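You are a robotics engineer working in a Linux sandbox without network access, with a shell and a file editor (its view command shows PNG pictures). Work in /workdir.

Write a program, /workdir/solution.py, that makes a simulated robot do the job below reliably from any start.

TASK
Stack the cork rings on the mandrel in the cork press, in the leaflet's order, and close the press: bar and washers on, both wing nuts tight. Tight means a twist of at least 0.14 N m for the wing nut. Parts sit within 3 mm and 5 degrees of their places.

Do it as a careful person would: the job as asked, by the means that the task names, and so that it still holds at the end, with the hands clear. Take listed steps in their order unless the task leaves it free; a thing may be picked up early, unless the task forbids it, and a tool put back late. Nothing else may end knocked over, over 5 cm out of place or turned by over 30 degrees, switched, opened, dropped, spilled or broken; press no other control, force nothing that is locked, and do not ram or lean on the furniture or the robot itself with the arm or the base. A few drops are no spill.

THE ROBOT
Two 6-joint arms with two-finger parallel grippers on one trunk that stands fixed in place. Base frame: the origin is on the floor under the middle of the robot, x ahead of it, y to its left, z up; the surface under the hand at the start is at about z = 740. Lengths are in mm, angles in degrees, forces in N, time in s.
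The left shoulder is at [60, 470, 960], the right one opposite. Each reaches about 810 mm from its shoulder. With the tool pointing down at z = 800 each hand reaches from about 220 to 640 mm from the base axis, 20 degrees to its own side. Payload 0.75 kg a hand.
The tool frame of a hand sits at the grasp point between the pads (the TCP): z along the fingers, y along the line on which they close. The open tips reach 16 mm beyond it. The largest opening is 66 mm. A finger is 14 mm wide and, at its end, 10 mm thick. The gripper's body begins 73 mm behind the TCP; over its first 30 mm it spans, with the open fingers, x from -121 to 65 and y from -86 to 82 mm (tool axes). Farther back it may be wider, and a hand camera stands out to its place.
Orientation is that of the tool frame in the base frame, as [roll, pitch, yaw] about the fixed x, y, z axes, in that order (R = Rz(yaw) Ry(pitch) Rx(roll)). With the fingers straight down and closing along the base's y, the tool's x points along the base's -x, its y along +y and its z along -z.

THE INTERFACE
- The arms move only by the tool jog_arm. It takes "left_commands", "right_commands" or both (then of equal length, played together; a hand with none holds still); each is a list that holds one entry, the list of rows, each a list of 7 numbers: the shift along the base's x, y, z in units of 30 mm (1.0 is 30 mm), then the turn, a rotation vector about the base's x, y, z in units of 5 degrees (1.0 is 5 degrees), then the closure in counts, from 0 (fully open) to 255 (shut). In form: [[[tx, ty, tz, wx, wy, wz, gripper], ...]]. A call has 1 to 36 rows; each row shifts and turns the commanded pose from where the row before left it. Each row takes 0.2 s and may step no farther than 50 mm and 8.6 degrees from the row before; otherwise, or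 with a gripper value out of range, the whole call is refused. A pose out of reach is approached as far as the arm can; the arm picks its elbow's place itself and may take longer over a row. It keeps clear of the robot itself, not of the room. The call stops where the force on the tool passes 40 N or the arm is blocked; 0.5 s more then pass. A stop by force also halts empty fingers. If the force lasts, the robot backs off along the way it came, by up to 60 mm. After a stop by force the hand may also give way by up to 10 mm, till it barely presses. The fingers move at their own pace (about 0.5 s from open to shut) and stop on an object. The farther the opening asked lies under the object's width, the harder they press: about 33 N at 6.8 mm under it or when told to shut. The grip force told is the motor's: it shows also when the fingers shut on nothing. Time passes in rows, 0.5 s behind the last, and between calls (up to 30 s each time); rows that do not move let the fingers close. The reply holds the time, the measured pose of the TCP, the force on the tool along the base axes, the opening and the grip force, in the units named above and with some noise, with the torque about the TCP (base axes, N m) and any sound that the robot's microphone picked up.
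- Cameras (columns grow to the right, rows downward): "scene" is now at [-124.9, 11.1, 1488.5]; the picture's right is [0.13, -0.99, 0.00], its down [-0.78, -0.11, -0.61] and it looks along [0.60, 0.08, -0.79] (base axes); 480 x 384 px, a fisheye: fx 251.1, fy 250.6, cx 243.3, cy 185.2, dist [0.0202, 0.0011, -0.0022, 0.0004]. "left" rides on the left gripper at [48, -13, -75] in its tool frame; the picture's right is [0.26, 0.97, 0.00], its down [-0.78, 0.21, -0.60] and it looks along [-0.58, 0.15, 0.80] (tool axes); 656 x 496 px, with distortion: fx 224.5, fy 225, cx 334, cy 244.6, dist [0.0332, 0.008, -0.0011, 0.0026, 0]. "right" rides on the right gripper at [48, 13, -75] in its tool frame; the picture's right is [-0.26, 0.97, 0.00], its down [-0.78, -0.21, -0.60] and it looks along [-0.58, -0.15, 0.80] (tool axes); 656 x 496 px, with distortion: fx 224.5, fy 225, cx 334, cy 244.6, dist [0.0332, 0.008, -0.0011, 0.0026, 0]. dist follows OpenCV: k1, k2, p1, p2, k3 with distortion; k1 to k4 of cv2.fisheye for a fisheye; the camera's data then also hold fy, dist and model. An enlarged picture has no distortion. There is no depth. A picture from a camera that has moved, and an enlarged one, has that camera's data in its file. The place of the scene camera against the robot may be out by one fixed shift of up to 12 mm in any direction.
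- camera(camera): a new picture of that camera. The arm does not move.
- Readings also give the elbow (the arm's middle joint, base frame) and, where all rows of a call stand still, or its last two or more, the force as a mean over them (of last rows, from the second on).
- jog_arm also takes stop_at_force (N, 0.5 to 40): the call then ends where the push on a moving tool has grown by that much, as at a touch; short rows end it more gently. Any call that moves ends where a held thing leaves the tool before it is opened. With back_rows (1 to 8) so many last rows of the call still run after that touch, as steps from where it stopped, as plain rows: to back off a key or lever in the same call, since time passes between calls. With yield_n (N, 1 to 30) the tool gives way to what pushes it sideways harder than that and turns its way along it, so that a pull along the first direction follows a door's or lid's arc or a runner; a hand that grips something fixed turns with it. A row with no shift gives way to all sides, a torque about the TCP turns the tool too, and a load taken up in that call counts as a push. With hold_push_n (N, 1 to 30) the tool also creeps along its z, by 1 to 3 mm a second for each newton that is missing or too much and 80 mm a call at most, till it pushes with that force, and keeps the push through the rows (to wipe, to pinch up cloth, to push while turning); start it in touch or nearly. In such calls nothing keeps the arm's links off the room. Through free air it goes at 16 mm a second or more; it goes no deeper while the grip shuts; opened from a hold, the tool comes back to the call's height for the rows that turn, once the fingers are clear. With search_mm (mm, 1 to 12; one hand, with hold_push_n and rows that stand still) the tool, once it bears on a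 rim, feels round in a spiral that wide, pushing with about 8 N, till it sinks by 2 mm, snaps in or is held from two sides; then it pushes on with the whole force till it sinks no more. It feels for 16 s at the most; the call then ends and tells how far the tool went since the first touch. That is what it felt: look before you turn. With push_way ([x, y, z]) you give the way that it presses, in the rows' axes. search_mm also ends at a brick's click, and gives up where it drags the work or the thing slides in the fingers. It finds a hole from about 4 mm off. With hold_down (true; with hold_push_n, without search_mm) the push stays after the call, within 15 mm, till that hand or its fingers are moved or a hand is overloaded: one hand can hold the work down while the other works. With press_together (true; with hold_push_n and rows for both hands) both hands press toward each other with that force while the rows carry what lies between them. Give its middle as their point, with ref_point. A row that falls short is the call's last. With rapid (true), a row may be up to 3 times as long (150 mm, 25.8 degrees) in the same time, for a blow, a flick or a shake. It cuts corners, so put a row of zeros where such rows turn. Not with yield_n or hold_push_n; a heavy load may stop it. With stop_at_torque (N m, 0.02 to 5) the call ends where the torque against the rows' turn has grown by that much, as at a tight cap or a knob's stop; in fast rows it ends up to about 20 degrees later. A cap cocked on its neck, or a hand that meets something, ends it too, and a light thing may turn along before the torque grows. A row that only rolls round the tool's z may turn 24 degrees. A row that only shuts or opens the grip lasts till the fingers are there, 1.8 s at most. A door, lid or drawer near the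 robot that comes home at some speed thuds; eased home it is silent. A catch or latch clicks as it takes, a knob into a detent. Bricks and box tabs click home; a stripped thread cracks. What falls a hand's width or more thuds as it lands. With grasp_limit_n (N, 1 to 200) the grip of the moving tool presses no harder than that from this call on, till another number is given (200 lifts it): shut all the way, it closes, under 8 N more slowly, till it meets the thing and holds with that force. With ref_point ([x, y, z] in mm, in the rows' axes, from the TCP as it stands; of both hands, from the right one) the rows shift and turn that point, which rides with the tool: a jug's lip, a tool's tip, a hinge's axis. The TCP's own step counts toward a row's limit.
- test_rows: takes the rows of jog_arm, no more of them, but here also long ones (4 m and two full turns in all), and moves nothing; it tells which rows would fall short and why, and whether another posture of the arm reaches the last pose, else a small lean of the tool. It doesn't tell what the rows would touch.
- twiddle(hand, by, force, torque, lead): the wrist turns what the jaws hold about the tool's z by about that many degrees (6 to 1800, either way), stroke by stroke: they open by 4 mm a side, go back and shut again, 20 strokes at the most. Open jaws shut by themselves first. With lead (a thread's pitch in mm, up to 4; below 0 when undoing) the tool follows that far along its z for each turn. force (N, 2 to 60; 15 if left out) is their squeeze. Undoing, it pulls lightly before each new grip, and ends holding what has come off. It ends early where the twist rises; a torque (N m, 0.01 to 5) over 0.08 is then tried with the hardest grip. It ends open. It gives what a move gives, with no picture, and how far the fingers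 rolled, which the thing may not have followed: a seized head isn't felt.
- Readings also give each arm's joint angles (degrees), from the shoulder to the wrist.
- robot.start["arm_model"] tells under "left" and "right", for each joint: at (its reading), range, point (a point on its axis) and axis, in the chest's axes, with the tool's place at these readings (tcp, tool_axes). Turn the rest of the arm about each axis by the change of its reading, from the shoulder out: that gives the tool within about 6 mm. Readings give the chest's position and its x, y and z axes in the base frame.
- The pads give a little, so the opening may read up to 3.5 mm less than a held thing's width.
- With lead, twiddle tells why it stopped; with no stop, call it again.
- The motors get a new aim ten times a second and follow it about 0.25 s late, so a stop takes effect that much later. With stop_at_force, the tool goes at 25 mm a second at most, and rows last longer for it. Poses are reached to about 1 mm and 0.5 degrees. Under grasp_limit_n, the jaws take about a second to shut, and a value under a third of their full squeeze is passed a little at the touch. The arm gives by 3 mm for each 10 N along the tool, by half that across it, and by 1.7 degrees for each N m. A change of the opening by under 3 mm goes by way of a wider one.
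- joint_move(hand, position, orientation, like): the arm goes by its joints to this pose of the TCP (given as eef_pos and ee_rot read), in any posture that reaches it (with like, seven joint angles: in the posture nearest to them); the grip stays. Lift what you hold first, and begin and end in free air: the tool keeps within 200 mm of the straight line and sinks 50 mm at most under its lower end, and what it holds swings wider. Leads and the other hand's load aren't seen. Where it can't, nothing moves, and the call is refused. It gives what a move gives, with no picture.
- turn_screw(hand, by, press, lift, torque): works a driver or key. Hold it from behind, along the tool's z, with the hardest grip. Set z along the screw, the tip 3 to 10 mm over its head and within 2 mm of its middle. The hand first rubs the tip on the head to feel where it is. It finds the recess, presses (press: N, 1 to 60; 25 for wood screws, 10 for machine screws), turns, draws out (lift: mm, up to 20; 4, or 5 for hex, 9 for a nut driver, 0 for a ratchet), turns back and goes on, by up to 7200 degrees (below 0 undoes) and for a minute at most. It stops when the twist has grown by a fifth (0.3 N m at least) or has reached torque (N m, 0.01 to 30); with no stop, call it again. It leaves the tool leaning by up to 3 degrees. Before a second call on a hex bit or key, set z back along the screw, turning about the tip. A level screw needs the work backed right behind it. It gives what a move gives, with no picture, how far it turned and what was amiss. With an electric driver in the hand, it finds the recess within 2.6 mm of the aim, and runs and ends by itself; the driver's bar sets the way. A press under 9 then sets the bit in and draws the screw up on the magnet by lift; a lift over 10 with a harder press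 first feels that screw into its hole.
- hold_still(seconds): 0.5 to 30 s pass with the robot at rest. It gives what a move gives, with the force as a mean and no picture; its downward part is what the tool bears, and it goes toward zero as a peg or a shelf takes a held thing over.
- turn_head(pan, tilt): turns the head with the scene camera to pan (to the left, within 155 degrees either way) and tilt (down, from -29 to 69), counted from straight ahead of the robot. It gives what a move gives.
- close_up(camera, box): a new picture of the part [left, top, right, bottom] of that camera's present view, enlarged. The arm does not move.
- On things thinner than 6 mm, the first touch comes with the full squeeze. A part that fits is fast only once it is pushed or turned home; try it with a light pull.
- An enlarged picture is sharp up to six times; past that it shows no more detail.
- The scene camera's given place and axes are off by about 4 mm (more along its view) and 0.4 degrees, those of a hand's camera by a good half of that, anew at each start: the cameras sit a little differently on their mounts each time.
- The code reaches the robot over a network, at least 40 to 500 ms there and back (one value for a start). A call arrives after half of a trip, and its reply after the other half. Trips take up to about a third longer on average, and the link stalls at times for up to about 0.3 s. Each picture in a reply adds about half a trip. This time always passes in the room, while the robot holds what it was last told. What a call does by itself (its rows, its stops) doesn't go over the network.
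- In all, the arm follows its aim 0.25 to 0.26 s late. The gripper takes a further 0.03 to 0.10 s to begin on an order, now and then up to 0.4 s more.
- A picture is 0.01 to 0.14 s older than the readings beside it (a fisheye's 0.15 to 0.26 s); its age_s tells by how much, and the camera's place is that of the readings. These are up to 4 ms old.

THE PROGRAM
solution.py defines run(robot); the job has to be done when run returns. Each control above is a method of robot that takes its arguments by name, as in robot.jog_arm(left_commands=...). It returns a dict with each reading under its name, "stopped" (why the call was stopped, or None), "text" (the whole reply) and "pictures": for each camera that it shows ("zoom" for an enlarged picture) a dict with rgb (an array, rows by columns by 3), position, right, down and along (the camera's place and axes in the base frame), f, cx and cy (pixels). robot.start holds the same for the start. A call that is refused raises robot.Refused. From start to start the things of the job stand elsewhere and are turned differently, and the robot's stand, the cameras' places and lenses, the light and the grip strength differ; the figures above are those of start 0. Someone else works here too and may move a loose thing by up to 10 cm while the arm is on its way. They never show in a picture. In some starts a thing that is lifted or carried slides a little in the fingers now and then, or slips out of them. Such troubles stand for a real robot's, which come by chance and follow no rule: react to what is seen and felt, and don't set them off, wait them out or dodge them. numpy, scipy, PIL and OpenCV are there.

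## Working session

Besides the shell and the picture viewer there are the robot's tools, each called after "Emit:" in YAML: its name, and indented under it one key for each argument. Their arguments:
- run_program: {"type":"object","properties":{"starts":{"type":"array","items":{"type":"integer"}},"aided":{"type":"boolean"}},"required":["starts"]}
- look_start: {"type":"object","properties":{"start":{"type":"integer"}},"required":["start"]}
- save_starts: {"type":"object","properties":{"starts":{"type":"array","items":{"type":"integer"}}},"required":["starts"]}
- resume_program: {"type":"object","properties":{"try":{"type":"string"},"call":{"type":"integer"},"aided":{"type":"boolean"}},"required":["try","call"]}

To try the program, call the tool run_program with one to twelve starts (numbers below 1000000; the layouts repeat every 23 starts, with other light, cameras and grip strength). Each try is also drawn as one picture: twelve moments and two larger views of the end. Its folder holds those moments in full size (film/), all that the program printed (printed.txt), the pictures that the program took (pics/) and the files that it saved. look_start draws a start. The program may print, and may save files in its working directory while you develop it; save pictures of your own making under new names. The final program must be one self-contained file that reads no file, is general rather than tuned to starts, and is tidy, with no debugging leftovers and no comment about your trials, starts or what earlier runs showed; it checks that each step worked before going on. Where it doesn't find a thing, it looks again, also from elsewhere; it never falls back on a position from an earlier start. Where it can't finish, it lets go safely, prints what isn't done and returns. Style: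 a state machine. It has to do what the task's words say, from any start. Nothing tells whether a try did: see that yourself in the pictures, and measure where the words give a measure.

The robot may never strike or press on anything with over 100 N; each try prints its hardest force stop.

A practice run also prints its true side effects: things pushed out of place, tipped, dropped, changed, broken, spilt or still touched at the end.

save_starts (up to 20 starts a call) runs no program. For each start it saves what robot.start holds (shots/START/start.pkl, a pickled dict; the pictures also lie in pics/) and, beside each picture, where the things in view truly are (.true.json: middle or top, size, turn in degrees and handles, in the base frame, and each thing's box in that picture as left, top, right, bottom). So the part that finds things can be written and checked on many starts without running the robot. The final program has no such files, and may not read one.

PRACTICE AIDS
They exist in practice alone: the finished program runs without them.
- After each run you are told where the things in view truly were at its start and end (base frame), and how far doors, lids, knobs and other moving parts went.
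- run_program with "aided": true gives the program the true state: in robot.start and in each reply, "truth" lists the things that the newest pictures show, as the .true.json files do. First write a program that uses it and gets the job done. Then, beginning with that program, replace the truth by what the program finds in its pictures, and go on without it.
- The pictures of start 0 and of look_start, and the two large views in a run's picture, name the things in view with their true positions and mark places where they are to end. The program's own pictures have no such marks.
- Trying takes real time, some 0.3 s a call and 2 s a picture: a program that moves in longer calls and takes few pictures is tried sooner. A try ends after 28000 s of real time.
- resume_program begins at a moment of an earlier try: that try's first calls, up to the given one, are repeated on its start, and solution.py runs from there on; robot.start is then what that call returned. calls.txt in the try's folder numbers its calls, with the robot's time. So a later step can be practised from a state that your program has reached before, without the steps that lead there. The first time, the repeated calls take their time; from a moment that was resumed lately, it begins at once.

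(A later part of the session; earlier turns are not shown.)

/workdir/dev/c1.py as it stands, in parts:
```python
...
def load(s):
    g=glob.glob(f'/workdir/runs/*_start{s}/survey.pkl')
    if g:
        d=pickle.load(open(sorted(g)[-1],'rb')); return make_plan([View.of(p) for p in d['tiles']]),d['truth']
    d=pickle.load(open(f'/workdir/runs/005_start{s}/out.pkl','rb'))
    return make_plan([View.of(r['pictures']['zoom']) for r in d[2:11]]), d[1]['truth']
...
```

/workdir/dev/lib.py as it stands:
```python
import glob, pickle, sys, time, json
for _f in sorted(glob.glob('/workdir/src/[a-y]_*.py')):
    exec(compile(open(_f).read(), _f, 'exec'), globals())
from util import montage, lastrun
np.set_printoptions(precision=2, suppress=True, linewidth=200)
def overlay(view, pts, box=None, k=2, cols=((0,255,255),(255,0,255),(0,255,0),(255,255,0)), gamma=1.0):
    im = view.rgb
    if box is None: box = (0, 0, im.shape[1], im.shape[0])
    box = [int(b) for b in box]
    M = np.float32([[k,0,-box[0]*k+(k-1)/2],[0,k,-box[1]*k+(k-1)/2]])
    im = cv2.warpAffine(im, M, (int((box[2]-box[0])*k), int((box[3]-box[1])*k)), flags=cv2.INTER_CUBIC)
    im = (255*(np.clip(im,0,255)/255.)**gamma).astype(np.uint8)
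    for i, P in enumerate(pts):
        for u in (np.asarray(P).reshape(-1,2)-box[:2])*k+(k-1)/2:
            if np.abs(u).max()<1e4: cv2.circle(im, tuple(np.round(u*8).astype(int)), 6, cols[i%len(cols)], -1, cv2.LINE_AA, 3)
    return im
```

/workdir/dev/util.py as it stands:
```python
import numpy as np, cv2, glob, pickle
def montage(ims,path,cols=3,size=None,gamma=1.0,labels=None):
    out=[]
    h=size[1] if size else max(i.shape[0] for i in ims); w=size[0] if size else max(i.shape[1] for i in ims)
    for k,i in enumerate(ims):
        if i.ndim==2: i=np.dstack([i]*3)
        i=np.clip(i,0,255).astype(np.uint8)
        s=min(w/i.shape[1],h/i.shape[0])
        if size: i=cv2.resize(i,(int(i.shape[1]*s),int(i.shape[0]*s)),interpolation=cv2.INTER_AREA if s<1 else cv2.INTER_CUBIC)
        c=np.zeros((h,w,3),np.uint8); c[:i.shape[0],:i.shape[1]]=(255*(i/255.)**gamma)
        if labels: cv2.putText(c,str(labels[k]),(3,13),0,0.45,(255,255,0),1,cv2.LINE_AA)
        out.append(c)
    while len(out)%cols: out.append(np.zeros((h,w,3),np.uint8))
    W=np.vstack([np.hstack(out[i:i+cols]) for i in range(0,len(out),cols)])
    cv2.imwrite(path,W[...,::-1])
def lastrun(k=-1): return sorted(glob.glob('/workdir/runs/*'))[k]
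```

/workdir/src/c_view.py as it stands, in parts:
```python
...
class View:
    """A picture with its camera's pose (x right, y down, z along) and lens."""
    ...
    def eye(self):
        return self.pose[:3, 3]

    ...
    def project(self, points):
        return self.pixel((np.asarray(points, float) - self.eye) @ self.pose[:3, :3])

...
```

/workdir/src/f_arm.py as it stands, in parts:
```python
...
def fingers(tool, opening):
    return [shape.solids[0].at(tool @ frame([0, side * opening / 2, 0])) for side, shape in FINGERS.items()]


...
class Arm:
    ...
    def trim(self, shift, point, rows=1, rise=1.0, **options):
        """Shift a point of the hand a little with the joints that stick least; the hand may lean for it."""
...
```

Emit:
run_program:
  starts: [16,17,18,19,20,21,22]
  aided: true

```text
start 16: the program ran to its end; ended at 213 s after 110 calls; force stops 0; side effects: none; picture: runs/012_start16/film.png
truly, at the start (base frame, mm): burl cork ring middle [295.0, 317.0, 746.0], turned -100.0 degrees; burl cork ring middle [485.0, 139.0, 759.0], turned 92.0 degrees; plain cork ring middle [408.0, 223.0, 758.0], turned 156.0 degrees; plain cork ring middle [286.0, 190.0, 746.0], turned 145.0 degrees; trim cork ring middle [466.0, 429.0, 743.0], turned 89.0 degrees; plain cork ring middle [520.0, 50.0, 746.0], turned 19.0 degrees; plain cork ring middle [293.0, -69.0, 746.0], turned 39.0 degrees; plain cork ring middle [313.0, 82.0, 746.0], turned -19.0 degrees; trim cork ring middle [453.0, 79.0, 746.0], turned 16.0 degrees; burl cork ring middle [346.0, 447.0, 746.0], turned -31.0 degrees; steel mandrel middle [491.0, -370.0, 836.0], turned 90.0 degrees; press bar middle [385.0, -198.0, 756.0], turned -30.0 degrees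; wide washer middle [499.0, -13.0, 741.0], turned -21.0 degrees; wide washer middle [296.0, -5.0, 741.0], turned -13.0 degrees; wing nut middle [496.0, -174.0, 746.0], turned -162.0 degrees; wing nut middle [571.0, -319.0, 749.0], turned 64.0 degrees
truly, at the end (base frame, mm): burl cork ring middle [295.0, 317.0, 746.0], turned -100.0 degrees; burl cork ring middle [485.0, 139.0, 759.0], turned 92.0 degrees; trim cork ring middle [578.0, 297.0, 743.0], turned 179.0 degrees; plain cork ring middle [408.0, 223.0, 758.0], turned 156.0 degrees; plain cork ring middle [581.0, -108.0, 746.0], turned 14.0 degrees; plain cork ring middle [286.0, 190.0, 746.0], turned 145.0 degrees; trim cork ring middle [466.0, 429.0, 743.0], turned 89.0 degrees; plain cork ring middle [520.0, 50.0, 746.0], turned 19.0 degrees; plain cork ring middle [293.0, -69.0, 746.0], turned 39.0 degrees; plain cork ring middle [313.0, 82.0, 746.0], turned -19.0 degrees; trim cork ring middle [453.0, 79.0, 746.0], turned 16.0 degrees; burl cork ring middle [346.0, 447.0, 746.0], turned -31.0 degrees; steel mandrel middle [491.0, -370.0, 836.0], turned 90.0 degrees; press bar middle [385.0, -198.0, 756.0], turned -30.0 degrees; wide washer middle [499.0, -13.0, 741.0], turned -21.0 degrees; wide washer middle [296.0, -5.0, 741.0], turned -13.0 degrees

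start 17: the program ran to its end; ended at 193 s after 100 calls; force stops 0; side effects: none; picture: runs/012_start17/film.png
truly, at the start (base frame, mm): burl cork ring middle [608.0, 196.0, 746.0], turned 52.0 degrees; burl cork ring middle [321.0, 335.0, 746.0], turned -144.0 degrees; trim cork ring middle [578.0, 362.0, 749.0], turned -82.0 degrees; plain cork ring middle [472.0, 219.0, 750.0], turned 172.0 degrees; plain cork ring middle [339.0, 405.0, 746.0], turned 18.0 degrees; plain cork ring middle [383.0, 217.0, 746.0], turned 121.0 degrees; trim cork ring middle [393.0, 549.0, 743.0], turned 6.0 degrees; plain cork ring middle [649.0, 424.0, 746.0], turned 29.0 degrees; plain cork ring middle [348.0, 67.0, 746.0], turned 94.0 degrees; burl cork ring middle [486.0, 502.0, 754.0], turned -97.0 degrees; steel mandrel middle [531.0, -186.0, 836.0], turned 85.0 degrees; press bar middle [317.0, -61.0, 747.0], turned -97.0 degrees; wide washer middle [393.0, -95.0, 749.0], turned 63.0 degrees; wide washer middle [358.0, -288.0, 741.0], turned -70.0 degrees; wing nut middle [489.0, -266.0, 749.0], turned -105.0 degrees; wing nut middle [361.0, 134.0, 749.0], turned 26.0 degrees
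truly, at the end (base frame, mm): burl cork ring middle [608.0, 196.0, 746.0], turned 52.0 degrees; burl cork ring middle [321.0, 335.0, 746.0], turned -144.0 degrees; trim cork ring middle [578.0, 362.0, 749.0], turned -82.0 degrees; plain cork ring middle [472.0, 219.0, 750.0], turned 172.0 degrees; plain cork ring middle [339.0, 405.0, 746.0], turned 18.0 degrees; plain cork ring middle [383.0, 217.0, 746.0], turned 121.0 degrees; trim cork ring middle [393.0, 549.0, 743.0], turned 6.0 degrees; plain cork ring middle [348.0, 67.0, 746.0], turned 94.0 degrees; plain cork ring middle [615.0, 557.0, 746.0], turned -8.0 degrees; trim cork ring middle [482.0, 579.0, 743.0], turned 117.0 degrees; burl cork ring middle [486.0, 502.0, 754.0], turned -97.0 degrees; steel mandrel middle [531.0, -186.0, 836.0], turned 85.0 degrees; press bar middle [317.0, -61.0, 747.0], turned -97.0 degrees; wide washer middle [393.0, -95.0, 749.0], turned 63.0 degrees; wide washer middle [358.0, -288.0, 741.0], turned -70.0 degrees; wing nut middle [361.0, 134.0, 749.0], turned 26.0 degrees

start 18: the program ran to its end; ended at 186 s after 110 calls; force stops 0; side effects: none; picture: runs/012_start18/film.png
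truly, at the start (base frame, mm): burl cork ring middle [350.0, 428.0, 746.0], turned 170.0 degrees; burl cork ring middle [376.0, 65.0, 746.0], turned 167.0 degrees; trim cork ring middle [323.0, 374.0, 743.0], turned 52.0 degrees; plain cork ring middle [603.0, 136.0, 746.0], turned 46.0 degrees; plain cork ring middle [704.0, 401.0, 746.0], turned 13.0 degrees; plain cork ring middle [336.0, 272.0, 746.0], turned 169.0 degrees; trim cork ring middle [399.0, 338.0, 751.0], turned -158.0 degrees; plain cork ring middle [441.0, 475.0, 746.0], turned -23.0 degrees; plain cork ring middle [325.0, 164.0, 746.0], turned -160.0 degrees; plain cork ring middle [591.0, 57.0, 746.0], turned -25.0 degrees; trim cork ring middle [560.0, 249.0, 756.0], turned -32.0 degrees; burl cork ring middle [497.0, -97.0, 749.0], turned 158.0 degrees; steel mandrel middle [495.0, -311.0, 836.0], turned 96.0 degrees; press bar middle [342.0, -88.0, 751.0], turned -67.0 degrees; wide washer middle [329.0, -145.0, 746.0], turned 102.0 degrees; wing nut middle [440.0, -402.0, 749.0], turned -137.0 degrees
truly, at the end (base frame, mm): burl cork ring middle [350.0, 428.0, 746.0], turned 170.0 degrees; burl cork ring middle [376.0, 65.0, 746.0], turned 167.0 degrees; trim cork ring middle [323.0, 374.0, 743.0], turned 52.0 degrees; plain cork ring middle [603.0, 136.0, 746.0], turned 46.0 degrees; plain cork ring middle [336.0, 272.0, 746.0], turned 169.0 degrees; trim cork ring middle [399.0, 338.0, 751.0], turned -158.0 degrees; plain cork ring middle [441.0, 475.0, 746.0], turned -23.0 degrees; plain cork ring middle [325.0, 164.0, 746.0], turned -160.0 degrees; plain cork ring middle [591.0, 57.0, 746.0], turned -25.0 degrees; trim cork ring middle [560.0, 249.0, 756.0], turned -32.0 degrees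; burl cork ring middle [497.0, -97.0, 749.0], turned 158.0 degrees; steel mandrel middle [495.0, -311.0, 836.0], turned 96.0 degrees; press bar middle [342.0, -88.0, 751.0], turned -67.0 degrees; wide washer middle [329.0, -145.0, 746.0], turned 102.0 degrees; wide washer middle [615.0, -356.0, 741.0], turned 89.0 degrees; wing nut middle [440.0, -402.0, 749.0], turned -137.0 degrees

start 19: the program ran to its end; ended at 201 s after 108 calls; force stops 0; side effects: none; picture: runs/012_start19/film.png
truly, at the start (base frame, mm): burl cork ring middle [321.0, 280.0, 746.0], turned -89.0 degrees; burl cork ring middle [681.0, 188.0, 746.0], turned 56.0 degrees; trim cork ring middle [425.0, -43.0, 746.0], turned 83.0 degrees; plain cork ring middle [315.0, 202.0, 746.0], turned -157.0 degrees; plain cork ring middle [621.0, -95.0, 746.0], turned 74.0 degrees; plain cork ring middle [430.0, 387.0, 746.0], turned -93.0 degrees; trim cork ring middle [532.0, 292.0, 756.0], turned 146.0 degrees; plain cork ring middle [612.0, -33.0, 746.0], turned -136.0 degrees; plain cork ring middle [565.0, 126.0, 754.0], turned 81.0 degrees; plain cork ring middle [309.0, -39.0, 746.0], turned 169.0 degrees; trim cork ring middle [552.0, 21.0, 743.0], turned 90.0 degrees; burl cork ring middle [453.0, 97.0, 758.0], turned -35.0 degrees; steel mandrel middle [541.0, -420.0, 836.0], turned 90.0 degrees; press bar middle [593.0, -227.0, 747.0], turned -90.0 degrees; wide washer middle [546.0, -69.0, 741.0], turned -7.0 degrees; wide washer middle [345.0, -131.0, 741.0], turned -56.0 degrees
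truly, at the end (base frame, mm): burl cork ring middle [321.0, 280.0, 746.0], turned -89.0 degrees; trim cork ring middle [425.0, -43.0, 746.0], turned 83.0 degrees; plain cork ring middle [315.0, 202.0, 746.0], turned -157.0 degrees; plain cork ring middle [621.0, -95.0, 746.0], turned 74.0 degrees; plain cork ring middle [430.0, 387.0, 746.0], turned -93.0 degrees; trim cork ring middle [532.0, 292.0, 756.0], turned 146.0 degrees; plain cork ring middle [612.0, -33.0, 746.0], turned -136.0 degrees; plain cork ring middle [565.0, 126.0, 754.0], turned 81.0 degrees; plain cork ring middle [309.0, -39.0, 746.0], turned 169.0 degrees; trim cork ring middle [552.0, 21.0, 743.0], turned 90.0 degrees; burl cork ring middle [453.0, 97.0, 758.0], turned -35.0 degrees; steel mandrel middle [541.0, -420.0, 836.0], turned 90.0 degrees; press bar middle [593.0, -227.0, 747.0], turned -90.0 degrees; wide washer middle [546.0, -69.0, 741.0], turned -7.0 degrees; wide washer middle [345.0, -131.0, 741.0], turned -56.0 degrees; wing nut middle [621.0, -365.0, 749.0], turned -72.0 degrees

start 20: the program ran to its end; ended at 183 s after 111 calls; force stops 0; side effects: none; picture: runs/012_start20/film.png
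truly, at the start (base frame, mm): burl cork ring middle [495.0, 374.0, 746.0], turned -88.0 degrees; burl cork ring middle [579.0, -69.0, 746.0], turned -19.0 degrees; trim cork ring middle [425.0, -72.0, 745.0], turned -5.0 degrees; plain cork ring middle [325.0, 74.0, 746.0], turned -69.0 degrees; plain cork ring middle [347.0, -83.0, 746.0], turned 33.0 degrees; plain cork ring middle [642.0, 188.0, 746.0], turned 146.0 degrees; trim cork ring middle [525.0, 205.0, 754.0], turned 159.0 degrees; plain cork ring middle [472.0, 181.0, 758.0], turned -102.0 degrees; plain cork ring middle [371.0, 275.0, 752.0], turned 99.0 degrees; plain cork ring middle [579.0, -143.0, 746.0], turned 103.0 degrees; trim cork ring middle [325.0, 182.0, 743.0], turned 52.0 degrees; burl cork ring middle [478.0, 87.0, 759.0], turned -168.0 degrees; steel mandrel middle [485.0, -431.0, 836.0], turned 84.0 degrees; press bar middle [344.0, -297.0, 759.0], turned -136.0 degrees; wide washer middle [327.0, -18.0, 741.0], turned 153.0 degrees; wide washer middle [375.0, -502.0, 741.0], turned 30.0 degrees
truly, at the end (base frame, mm): burl cork ring middle [495.0, 374.0, 746.0], turned -88.0 degrees; burl cork ring middle [579.0, -69.0, 746.0], turned -19.0 degrees; trim cork ring middle [425.0, -72.0, 745.0], turned -5.0 degrees; plain cork ring middle [325.0, 74.0, 746.0], turned -69.0 degrees; plain cork ring middle [347.0, -83.0, 746.0], turned 33.0 degrees; trim cork ring middle [525.0, 205.0, 754.0], turned 159.0 degrees; plain cork ring middle [472.0, 181.0, 758.0], turned -102.0 degrees; plain cork ring middle [371.0, 275.0, 752.0], turned 99.0 degrees; plain cork ring middle [579.0, -143.0, 746.0], turned 103.0 degrees; trim cork ring middle [325.0, 182.0, 743.0], turned 52.0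 degrees; burl cork ring middle [478.0, 87.0, 759.0], turned -168.0 degrees; steel mandrel middle [485.0, -431.0, 836.0], turned 84.0 degrees; press bar middle [344.0, -297.0, 759.0], turned -136.0 degrees; wide washer middle [327.0, -18.0, 741.0], turned 153.0 degrees; wide washer middle [375.0, -502.0, 741.0], turned 30.0 degrees; wing nut middle [589.0, -363.0, 749.0], turned 167.0 degrees

start 21: the program ran to its end; ended at 173 s after 108 calls; force stops 0; side effects: none; picture: runs/012_start21/film.png
truly, at the start (base frame, mm): burl cork ring middle [603.0, 203.0, 746.0], turned -119.0 degrees; burl cork ring middle [657.0, 271.0, 746.0], turned -151.0 degrees; trim cork ring middle [329.0, 247.0, 743.0], turned -169.0 degrees; plain cork ring middle [582.0, -60.0, 746.0], turned -10.0 degrees; plain cork ring middle [341.0, 12.0, 746.0], turned 51.0 degrees; plain cork ring middle [622.0, 40.0, 746.0], turned -140.0 degrees; trim cork ring middle [575.0, 395.0, 743.0], turned 168.0 degrees; plain cork ring middle [462.0, 85.0, 758.0], turned -7.0 degrees; plain cork ring middle [341.0, 366.0, 746.0], turned 27.0 degrees; plain cork ring middle [479.0, 364.0, 746.0], turned 63.0 degrees; trim cork ring middle [329.0, 139.0, 743.0], turned -31.0 degrees; burl cork ring middle [429.0, 142.0, 754.0], turned 157.0 degrees; steel mandrel middle [534.0, -386.0, 836.0], turned 92.0 degrees; press bar middle [355.0, -310.0, 757.0], turned 20.0 degrees; wide washer middle [474.0, -435.0, 741.0], turned 124.0 degrees; wide washer middle [631.0, -159.0, 741.0], turned -130.0 degrees
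truly, at the end (base frame, mm): burl cork ring middle [603.0, 203.0, 746.0], turned -119.0 degrees; burl cork ring middle [657.0, 271.0, 746.0], turned -151.0 degrees; trim cork ring middle [329.0, 247.0, 743.0], turned -169.0 degrees; plain cork ring middle [582.0, -60.0, 746.0], turned -10.0 degrees; plain cork ring middle [341.0, 12.0, 746.0], turned 51.0 degrees; plain cork ring middle [622.0, 40.0, 746.0], turned -140.0 degrees; trim cork ring middle [575.0, 395.0, 743.0], turned 168.0 degrees; plain cork ring middle [462.0, 85.0, 758.0], turned -7.0 degrees; plain cork ring middle [341.0, 366.0, 746.0], turned 27.0 degrees; plain cork ring middle [479.0, 364.0, 746.0], turned 63.0 degrees; trim cork ring middle [329.0, 139.0, 743.0], turned -31.0 degrees; burl cork ring middle [429.0, 142.0, 754.0], turned 157.0 degrees; steel mandrel middle [534.0, -386.0, 836.0], turned 92.0 degrees; press bar middle [355.0, -310.0, 757.0], turned 20.0 degrees; wide washer middle [474.0, -435.0, 741.0], turned 124.0 degrees; wide washer middle [631.0, -159.0, 741.0], turned -130.0 degrees

start 22: the program ran to its end; ended at 169 s after 103 calls; force stops 0; side effects: none; picture: runs/012_start22/film.png
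truly, at the start (base frame, mm): burl cork ring middle [521.0, 471.0, 746.0], turned 81.0 degrees; burl cork ring middle [605.0, -75.0, 746.0], turned -52.0 degrees; trim cork ring middle [384.0, 172.0, 743.0], turned -77.0 degrees; plain cork ring middle [685.0, 346.0, 746.0], turned -45.0 degrees; plain cork ring middle [400.0, 72.0, 746.0], turned -98.0 degrees; plain cork ring middle [376.0, 240.0, 746.0], turned 43.0 degrees; trim cork ring middle [576.0, 138.0, 755.0], turned 167.0 degrees; plain cork ring middle [559.0, 244.0, 754.0], turned 39.0 degrees; plain cork ring middle [439.0, 17.0, 746.0], turned -140.0 degrees; plain cork ring middle [380.0, -103.0, 746.0], turned -46.0 degrees; burl cork ring middle [495.0, 163.0, 754.0], turned 102.0 degrees; steel mandrel middle [591.0, -370.0, 836.0], turned 90.0 degrees; press bar middle [677.0, -300.0, 747.0], turned -111.0 degrees; wide washer middle [448.0, -441.0, 741.0], turned -169.0 degrees; wide washer middle [417.0, -157.0, 741.0], turned 157.0 degrees; wing nut middle [379.0, -421.0, 749.0], turned -44.0 degrees
truly, at the end (base frame, mm): burl cork ring middle [521.0, 471.0, 746.0], turned 81.0 degrees; burl cork ring middle [605.0, -75.0, 746.0], turned -52.0 degrees; trim cork ring middle [384.0, 172.0, 743.0], turned -77.0 degrees; plain cork ring middle [685.0, 346.0, 746.0], turned -45.0 degrees; plain cork ring middle [400.0, 72.0, 746.0], turned -98.0 degrees; plain cork ring middle [376.0, 240.0, 746.0], turned 43.0 degrees; trim cork ring middle [576.0, 138.0, 755.0], turned 167.0 degrees; plain cork ring middle [559.0, 244.0, 754.0], turned 39.0 degrees; plain cork ring middle [439.0, 17.0, 746.0], turned -140.0 degrees; plain cork ring middle [380.0, -103.0, 746.0], turned -46.0 degrees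; trim cork ring middle [633.0, 408.0, 743.0], turned -168.0 degrees; burl cork ring middle [495.0, 163.0, 754.0], turned 102.0 degrees; steel mandrel middle [591.0, -370.0, 836.0], turned 90.0 degrees; press bar middle [677.0, -300.0, 747.0], turned -111.0 degrees; wide washer middle [448.0, -441.0, 741.0], turned -169.0 degrees; wide washer middle [417.0, -157.0, 741.0], turned 157.0 degrees
```

```bash
cd /workdir/dev; export OMP_NUM_THREADS=1 OPENBLAS_NUM_THREADS=1; for s in 16 17 18 19 20 21 22; do grep -v '>' ../runs/012_start$s/log.txt | tr '\n' ' '; echo; done; python3 c1.py 12 13 14 15 16 17 18 19 20 21 22
cat > g1.py <<'E'
from lib import *
ims=[]
for s in range(12,23):
    d=pickle.load(open(sorted(glob.glob(f'/workdir/runs/*_start{s}/survey.pkl'))[-1],'rb')); ims.append(d['leaf']['rgb'])
montage(ims,'../pics/leaves.jpg',4,(480,384),labels=list(range(12,23)))
E
python3 g1.py
```

```text
 11:11.6/4.3 11:4.1/0.3 11:1.5/0.2 11:1.6/0.3  11:2.4/7.7 11:6.8/1.8 11:17.4/2.8 11:3.2/0.6 mem 206 cpu 29 wall 200 
 11:14.2/2.2 11:6.6/0.6 11:5.7/0.6 11:1.3/0.1  11:1.8/1.8 11:3.2/0.3 11:2.7/0.5 11:0.4/0.1 mem 208 cpu 29 wall 207 
 11:14.3/4.2 11:4.8/0.6 11:5.3/0.9 11:2.1/0.3  11:5.8/6.1 11:1.7/0.3 11:3.2/0.2 11:0.5/0.3 mem 204 cpu 30 wall 186 
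 11:4.7/3.4 11:4.0/0.5 11:10.7/1.3 11:1.9/0.3  11:8.0/2.5 11:6.0/0.5 11:1.1/0.2 11:2.5/0.2 mem 207 cpu 30 wall 214 
 11:10.7/3.3 11:1.7/0.3 11:1.6/0.4 11:1.1/0.2  11:8.7/3.3 11:5.6/0.4 11:4.2/0.2 11:1.7/0.4 mem 208 cpu 29 wall 197 
 11:3.6/2.7 11:1.7/0.1 11:2.6/0.2 11:1.2/0.2  11:7.6/4.1 11:6.0/0.2 11:5.6/0.7 11:0.5/0.2 mem 207 cpu 29 wall 200 
 11:10.3/2.7 11:5.2/0.5 11:2.1/0.2 11:1.7/0.2  11:9.4/1.6 11:7.7/0.4 11:2.2/0.4 11:1.3/0.3 mem 208 cpu 31 wall 176 
12: 5/12s dz-1.3 fix [0.86 0.72 0.62 1.  ] off [1.9 4.5 0.4] n=18 b0.76 p0.62 r0.85 g0.87 w0.82 n0.88 b0.88 m0.90
13: 5/25s dz-0.5 fix [0.83 0.77 0.72 1.  ] off [ 4.5 -0.1  0.5] n=18 b0.81 p0.71 r0.82 g0.82 w0.58 n0.69 b0.87 m0.91 | ?green [ 572. -187.  743.] 0.82 | ?washer [ 518. -732.  748.] 0.58
14: 6/25s dz1.4 fix [0.77 0.7  0.69 1.  ] off [-1.6 -2.2  0.7] n=18 b0.69 p0.67 r0.72 g0.75 w0.58 n0.67 b0.80 m0.85
15: 7/17s dz-1.2 fix [0.81 0.76 0.75 1.  ] off [-2.7  0.3  0.5] n=18 b0.82 p0.79 r0.85 g0.89 w0.40 n0.86 b0.90 m0.92 | ?washer [416. 210. 757.] 0.40
16: 5/27s dz1.5 fix [0.78 0.69 0.7  1.  ] off [ 4.9 -4.7  0.8] n=18 b0.70 p0.67 r0.71 g0.79 w0.56 n0.61 b0.74 m0.89 | bar [-4.  4.  8. -3.] 0.74 | ?plain [ 586. -113.  747.] 0.75 | ?red [583. 293. 743.] 0.71
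17: 7/15s dz-1.2 fix [0.82 0.69 0.73 1.  ] off [2.6 6.5 0.7] n=18 b0.71 p0.75 r0.76 g0.80 w0.78 n0.78 b0.94 m0.92
18: 6/23s dz-0.7 fix [0.83 0.73 0.79 1.  ] off [-0.1  3.7  0.7] n=18 b0.78 p0.75 r0.74 g0.84 w0.64 n0.69 b0.91 m0.88 | ?washer [ 615. -352.  742.] 0.73
19: 7/25s dz4.5 fix [0.77 0.64 0.71 1.  ] off [ 4.8 -0.7  0.7] n=18 b0.71 p0.61 r0.76 g0.75 w0.74 n0.59 b0.78 m0.84
20: 7/27s dz-10.9 fix [0.78 0.65 0.69 1.  ] off [-4.1 -1.6  0.7] n=18 b0.68 p0.70 r0.77 g0.81 w0.74 n0.66 b0.89 m0.89 | bar [-2.  1.  4. -1.] 0.89 | red [-3. -0.  4. -1.] 0.77
21: 7/24s dz-3.2 fix [0.81 0.66 0.71 1.  ] off [0.4 0.8 0.6] n=18 b0.68 p0.69 r0.83 g0.76 w0.40 n0.73 b0.86 m0.89 | ?green [574. 397. 743.] 0.76 | washer [-2. -1.  2. 12.] 0.40
22: 6/19s dz-7.3 fix [0.79 0.68 0.8  1.  ] off [ 4.5 -1.1  0.7] n=18 b0.74 p0.72 r0.77 g0.82 w0.75 n0.61 b0.79 m0.90 | ?red [638. 408. 743.] 0.77
```

View /workdir/pics/leaves.jpg

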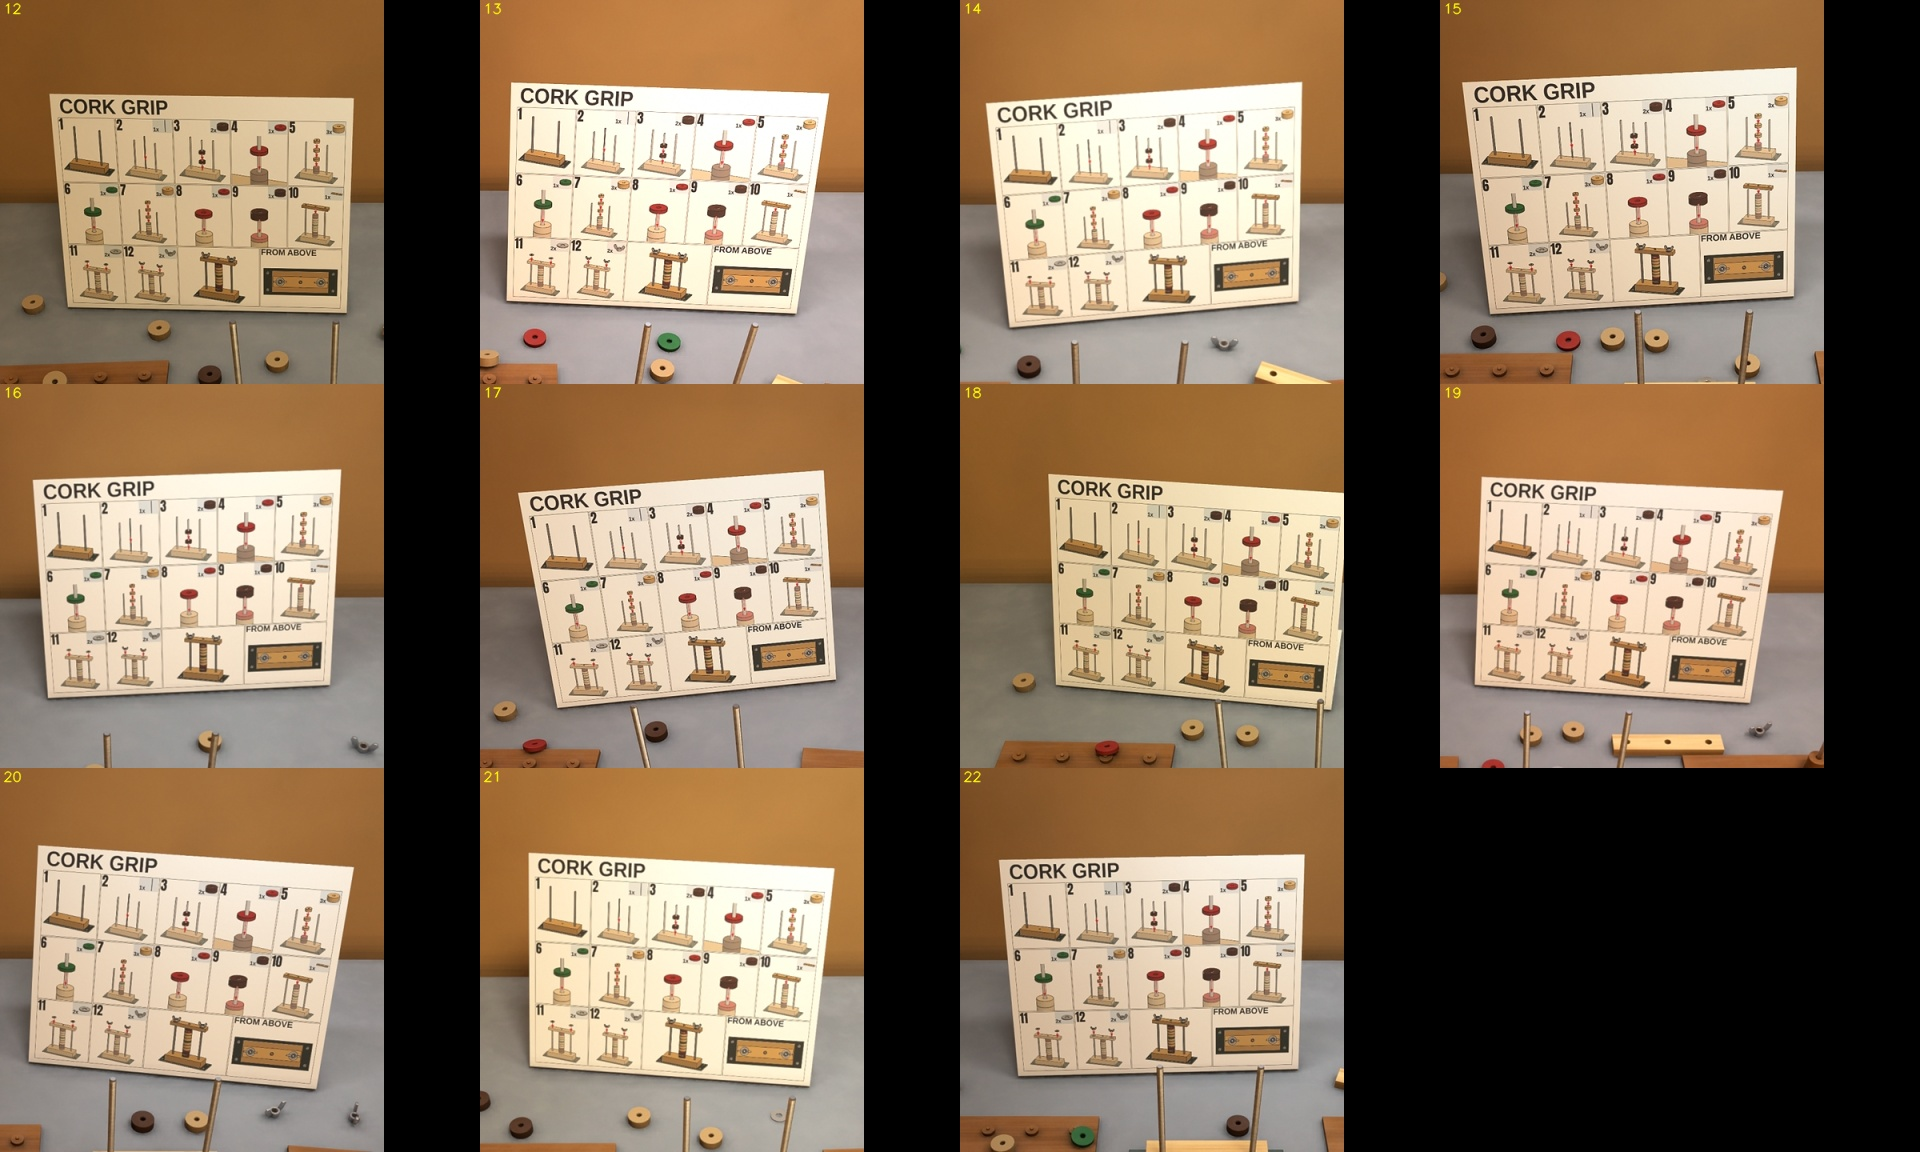

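```bash
cd /workdir/dev; export OMP_NUM_THREADS=1 OPENBLAS_NUM_THREADS=1
cat > g2.py <<'E'
from lib import *
ims=[];lab=[]
for s in (13,19):
    d=pickle.load(open(sorted(glob.glob(f'/workdir/runs/*_start{s}/fingers.pkl'))[-1],'rb'))
    for h,o,op,rgb,zp,f,c,mount,x in d[:4] if s==13 else d[4:]:
        v=View(rgb,mount@zp,f,c)
        pts=[np.concatenate([v.project(s_.corners) for s_ in fingers(np.eye(4),op)])]
        ims.append(overlay(v,pts,k=1,gamma=.6)); lab.append(f'{s} {h} {op} {rgb.shape} f{f[0]:.0f}')
montage(ims,'../pics/a.jpg',3,(640,484),labels=lab)
E
python3 g2.py; sed -n 1,60p b5.py
```

```text
from lib import *
from scipy.optimize import least_squares
d=pickle.load(open('/workdir/runs/009_start4/out.pkl','rb'))
def nut(g):
    R,Hh,B,t,r1,z1,r2,z2,r3,r4,z0,z5=g; s=Shape(1).cylinder(R,(0,Hh)).rim(B,Hh)
    for k in(-1,1):
        pr=[(6.6,z0),(r1,z1),(r2,z2),(r3,19),(r4,19),(6.6,z5)]
        s.prism(*[np.array([(k*r,y,z) for r,z in pr]) for y in(-t,t)])
    return s
def bar(g):
    L,W,Hh,sy,r0,r1=g; s=Shape(2).box((-W,W),(-L,L),(0,Hh)).rim(r0,Hh)
    for k in(-1,1): s.rim(r1,Hh,0,k*sy)
    return s
def fitdims(make,g0,sig,views,poses,widths):
    g=np.array(g0,float); n=len(g)
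    for w in widths:
        s=make(g); H=np.diag(np.r_[1/np.array(sig,float)**2,np.tile([.01]*3+[.04]*3,len(views))]); b=np.zeros(len(H)); b[:n]=-(g-g0)/np.array(sig,float)**2; sc=[]
        for i,(v,T) in enumerate(zip(views,poses)):
            eye=apply(inverse(T),v.eye); pts,px,nr=v.outline(s,T); E=s.edges(eye); idx=np.array([np.abs(E[:,0]-q).sum(1).argmin() for q in pts]); o,wt=v.nearest_edges(px,nr,w); sc.append(np.mean(wt*np.exp(-(o/.8)**2)))
            J=np.zeros((len(o),len(H)))
            for k in range(n):
                for e in(.003,-.003):
                    E2=make(g+e*np.eye(n)[k]).edges(eye)
                    if len(E2)==len(E): J[:,k]=((v.project(apply(T,E2[idx,0]))-px)*nr).sum(1)/e; break
            for k in range(6): J[:,n+6*i+k]=((v.project(apply(nudged(T,.01*np.eye(6)[k]),pts))-px)*nr).sum(1)/.01
            wt=wt/(1+(o/(.5*w))**2)**2; H+=J.T@(J*wt[:,None]); b+=J.T@(wt*o)
        x=np.linalg.solve(H,b); g+=x[:n]; poses=[nudged(T,x[n+6*i:]) for i,T in enumerate(poses)]
    print(g,np.round(sc,2)); return g,poses
I=[]
g0=[7,8,4.5,1.6,13,5,19,14,17,12.5,1,8]; V=[View.of(d[k]['zoom']) for k in(0,1,2)]; Ps=[]
for v,c in zip(V,((325,235),(322,250),(337,243))):
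    best=max((fit_pose([v],nut(g0),slide(v,nut(g0),frame(v.eye+v.ray(c)*dd,rot_z(y)),12)[1],[5,5,5,4,4,5],(8,5,3,2)) for y in range(150,185,6) for dd in(145,152,159)),key=lambda e:e[0].score); Ps.append(best[1])
g,Ps=fitdims(nut,g0,[.01,2,1,1,2,2,.01,2,2,2,2,2],V,Ps,(5,5,4,4,3,3,2,2,2))
for v,T in zip(V,Ps): c=v.project(T[:3,3]); I.append(overlay(v,[v.outline(nut(g),T)[1]],(c[0]-115,c[1]-85,c[0]+115,c[1]+115),2.3,gamma=.8))
g0=[78,15,14,58,4.3,4.5]; V=[View.of(d[k]['zoom']) for k in(12,13)]; Ps=[]
for v,c in zip(V,((310,238),(327,234))):
    best=max((fit_pose([v],bar(g0),slide(v,bar(g0),frame(v.eye+v.ray(c)*dd-14*UP,rot_z(y)),12)[1],[5,5,5,4,4,5],(12,8,5,3,2)) for y in range(24,45,3) for dd in(160,167,174,181)),key=lambda e:e[0].score); Ps.append(best[1])
fitdims(bar,g0,[.01,.01,2,2,1,1],V,Ps,(5,5,4,4,3,3,2,2,2))
for k,c,g0,sg in((3,(305,223),[11.5,2,4.4],[.01,1,1]),(4,(308,228),[15.5,13,3.5],[.01,1,1]),(5,(300,240),[15.5,13,3.5],[.01,1,1]),(3,(467,313),[15.5,6,3.5],[.01,1,1])):
    v=View.of(d[k]['zoom']); mk=lambda g:disc_shape(*g)
    best=max((fit_pose([v],mk(g0),slide(v,mk(g0),frame(v.eye+v.ray(c)*dd),12)[1],[5,5,5,4,4,0],(12,8,5,3,2)) for dd in(130,140,150,160)),key=lambda e:e[0].score)
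    fitdims(mk,g0,sg,[v],[best[1]],(4,3,3,2,2))
montage(I,'../pics/b.png',3)
```

View /workdir/pics/a.jpg

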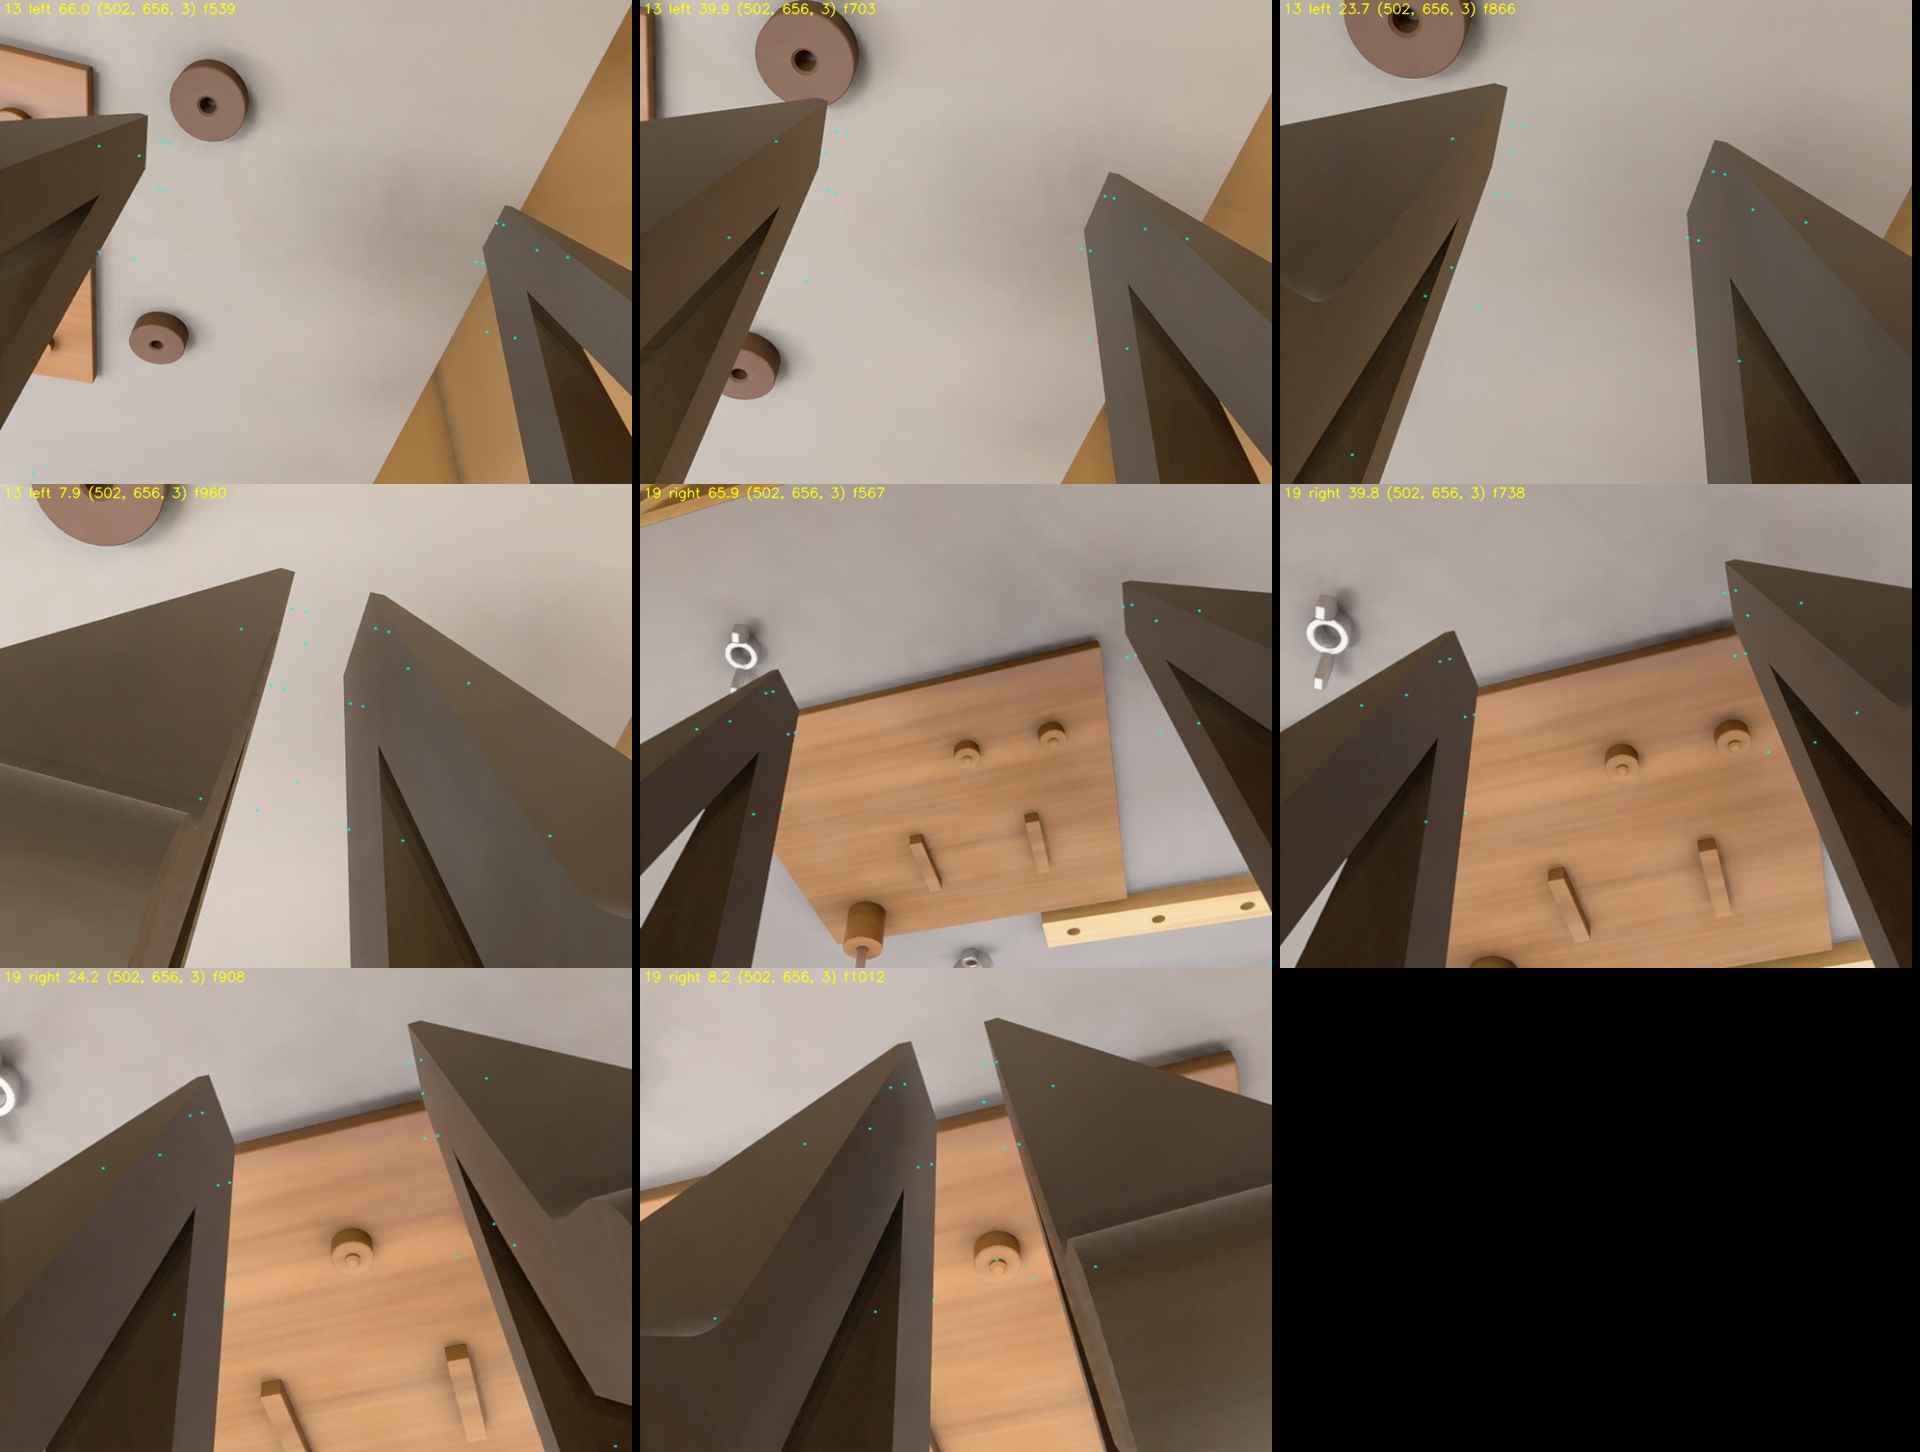

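```bash
cd /workdir; grep -n close_up runs/011_start13/calls.txt | tail -8; sed -n 20,24p runs/011_start13/calls.txt | cut -c1-300; f=$(ls runs/011_start13/pics/*zoom.json | tail -1); cat $f; echo; cat runs/011_start13/pics/019_left.json; ls runs/011_start13/pics | tr '\n' ' '
```

```text
30:30 57.3 s close_up
32:32 59.3 s close_up
34:34 61.0 s close_up
36:36 62.5 s close_up
91:91 156.7 s close_up
93:93 158.4 s close_up
95:95 159.9 s close_up
97:97 161.6 s close_up
20 32.7 s camera
21 41.0 s jog_arm
22 42.5 s jog_arm
23 42.5 s camera
24 47.9 s jog_arm
{"position": [246.6, -282.3, 969.3], "right": [0.2429, 0.9698, -0.0206], "down": [0.759, -0.1767, 0.6266], "along": [0.6041, -0.1678, -0.7791], "f": 985.8, "cx": 324.4, "cy": 305.4, "age_s": 0.107}
000_left.json 000_left.png 000_right.json 000_right.png 000_scene.json 000_scene.png 005_scene.json 005_scene.png 006_zoom.json 006_zoom.png 007_zoom.json 007_zoom.png 008_zoom.json 008_zoom.png 009_zoom.json 009_zoom.png 010_zoom.json 010_zoom.png 011_zoom.json 011_zoom.png 012_zoom.json 012_zoom.png 013_zoom.json 013_zoom.png 014_zoom.json 014_zoom.png 015_zoom.json 015_zoom.png 016_zoom.json 016_zoom.png 021_left.json 021_left.png 024_left.json 024_left.png 028_left.json 028_left.png 032_left.json 032_left.png 037_zoom.json 037_zoom.png 039_zoom.json 039_zoom.png 042_zoom.json 042_zoom.png 044_zoom.json 044_zoom.png 101_right.json 101_right.png 103_right.json 103_right.png 106_right.json 106_right.png 108_right.json 108_right.png 112_zoom.json 112_zoom.png 114_zoom.json 114_zoom.png 116_zoom.json 116_zoom.png 118_zoom.json 118_zoom.png cat: runs/011_start13/pics/019_left.json: No such file or directory
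```

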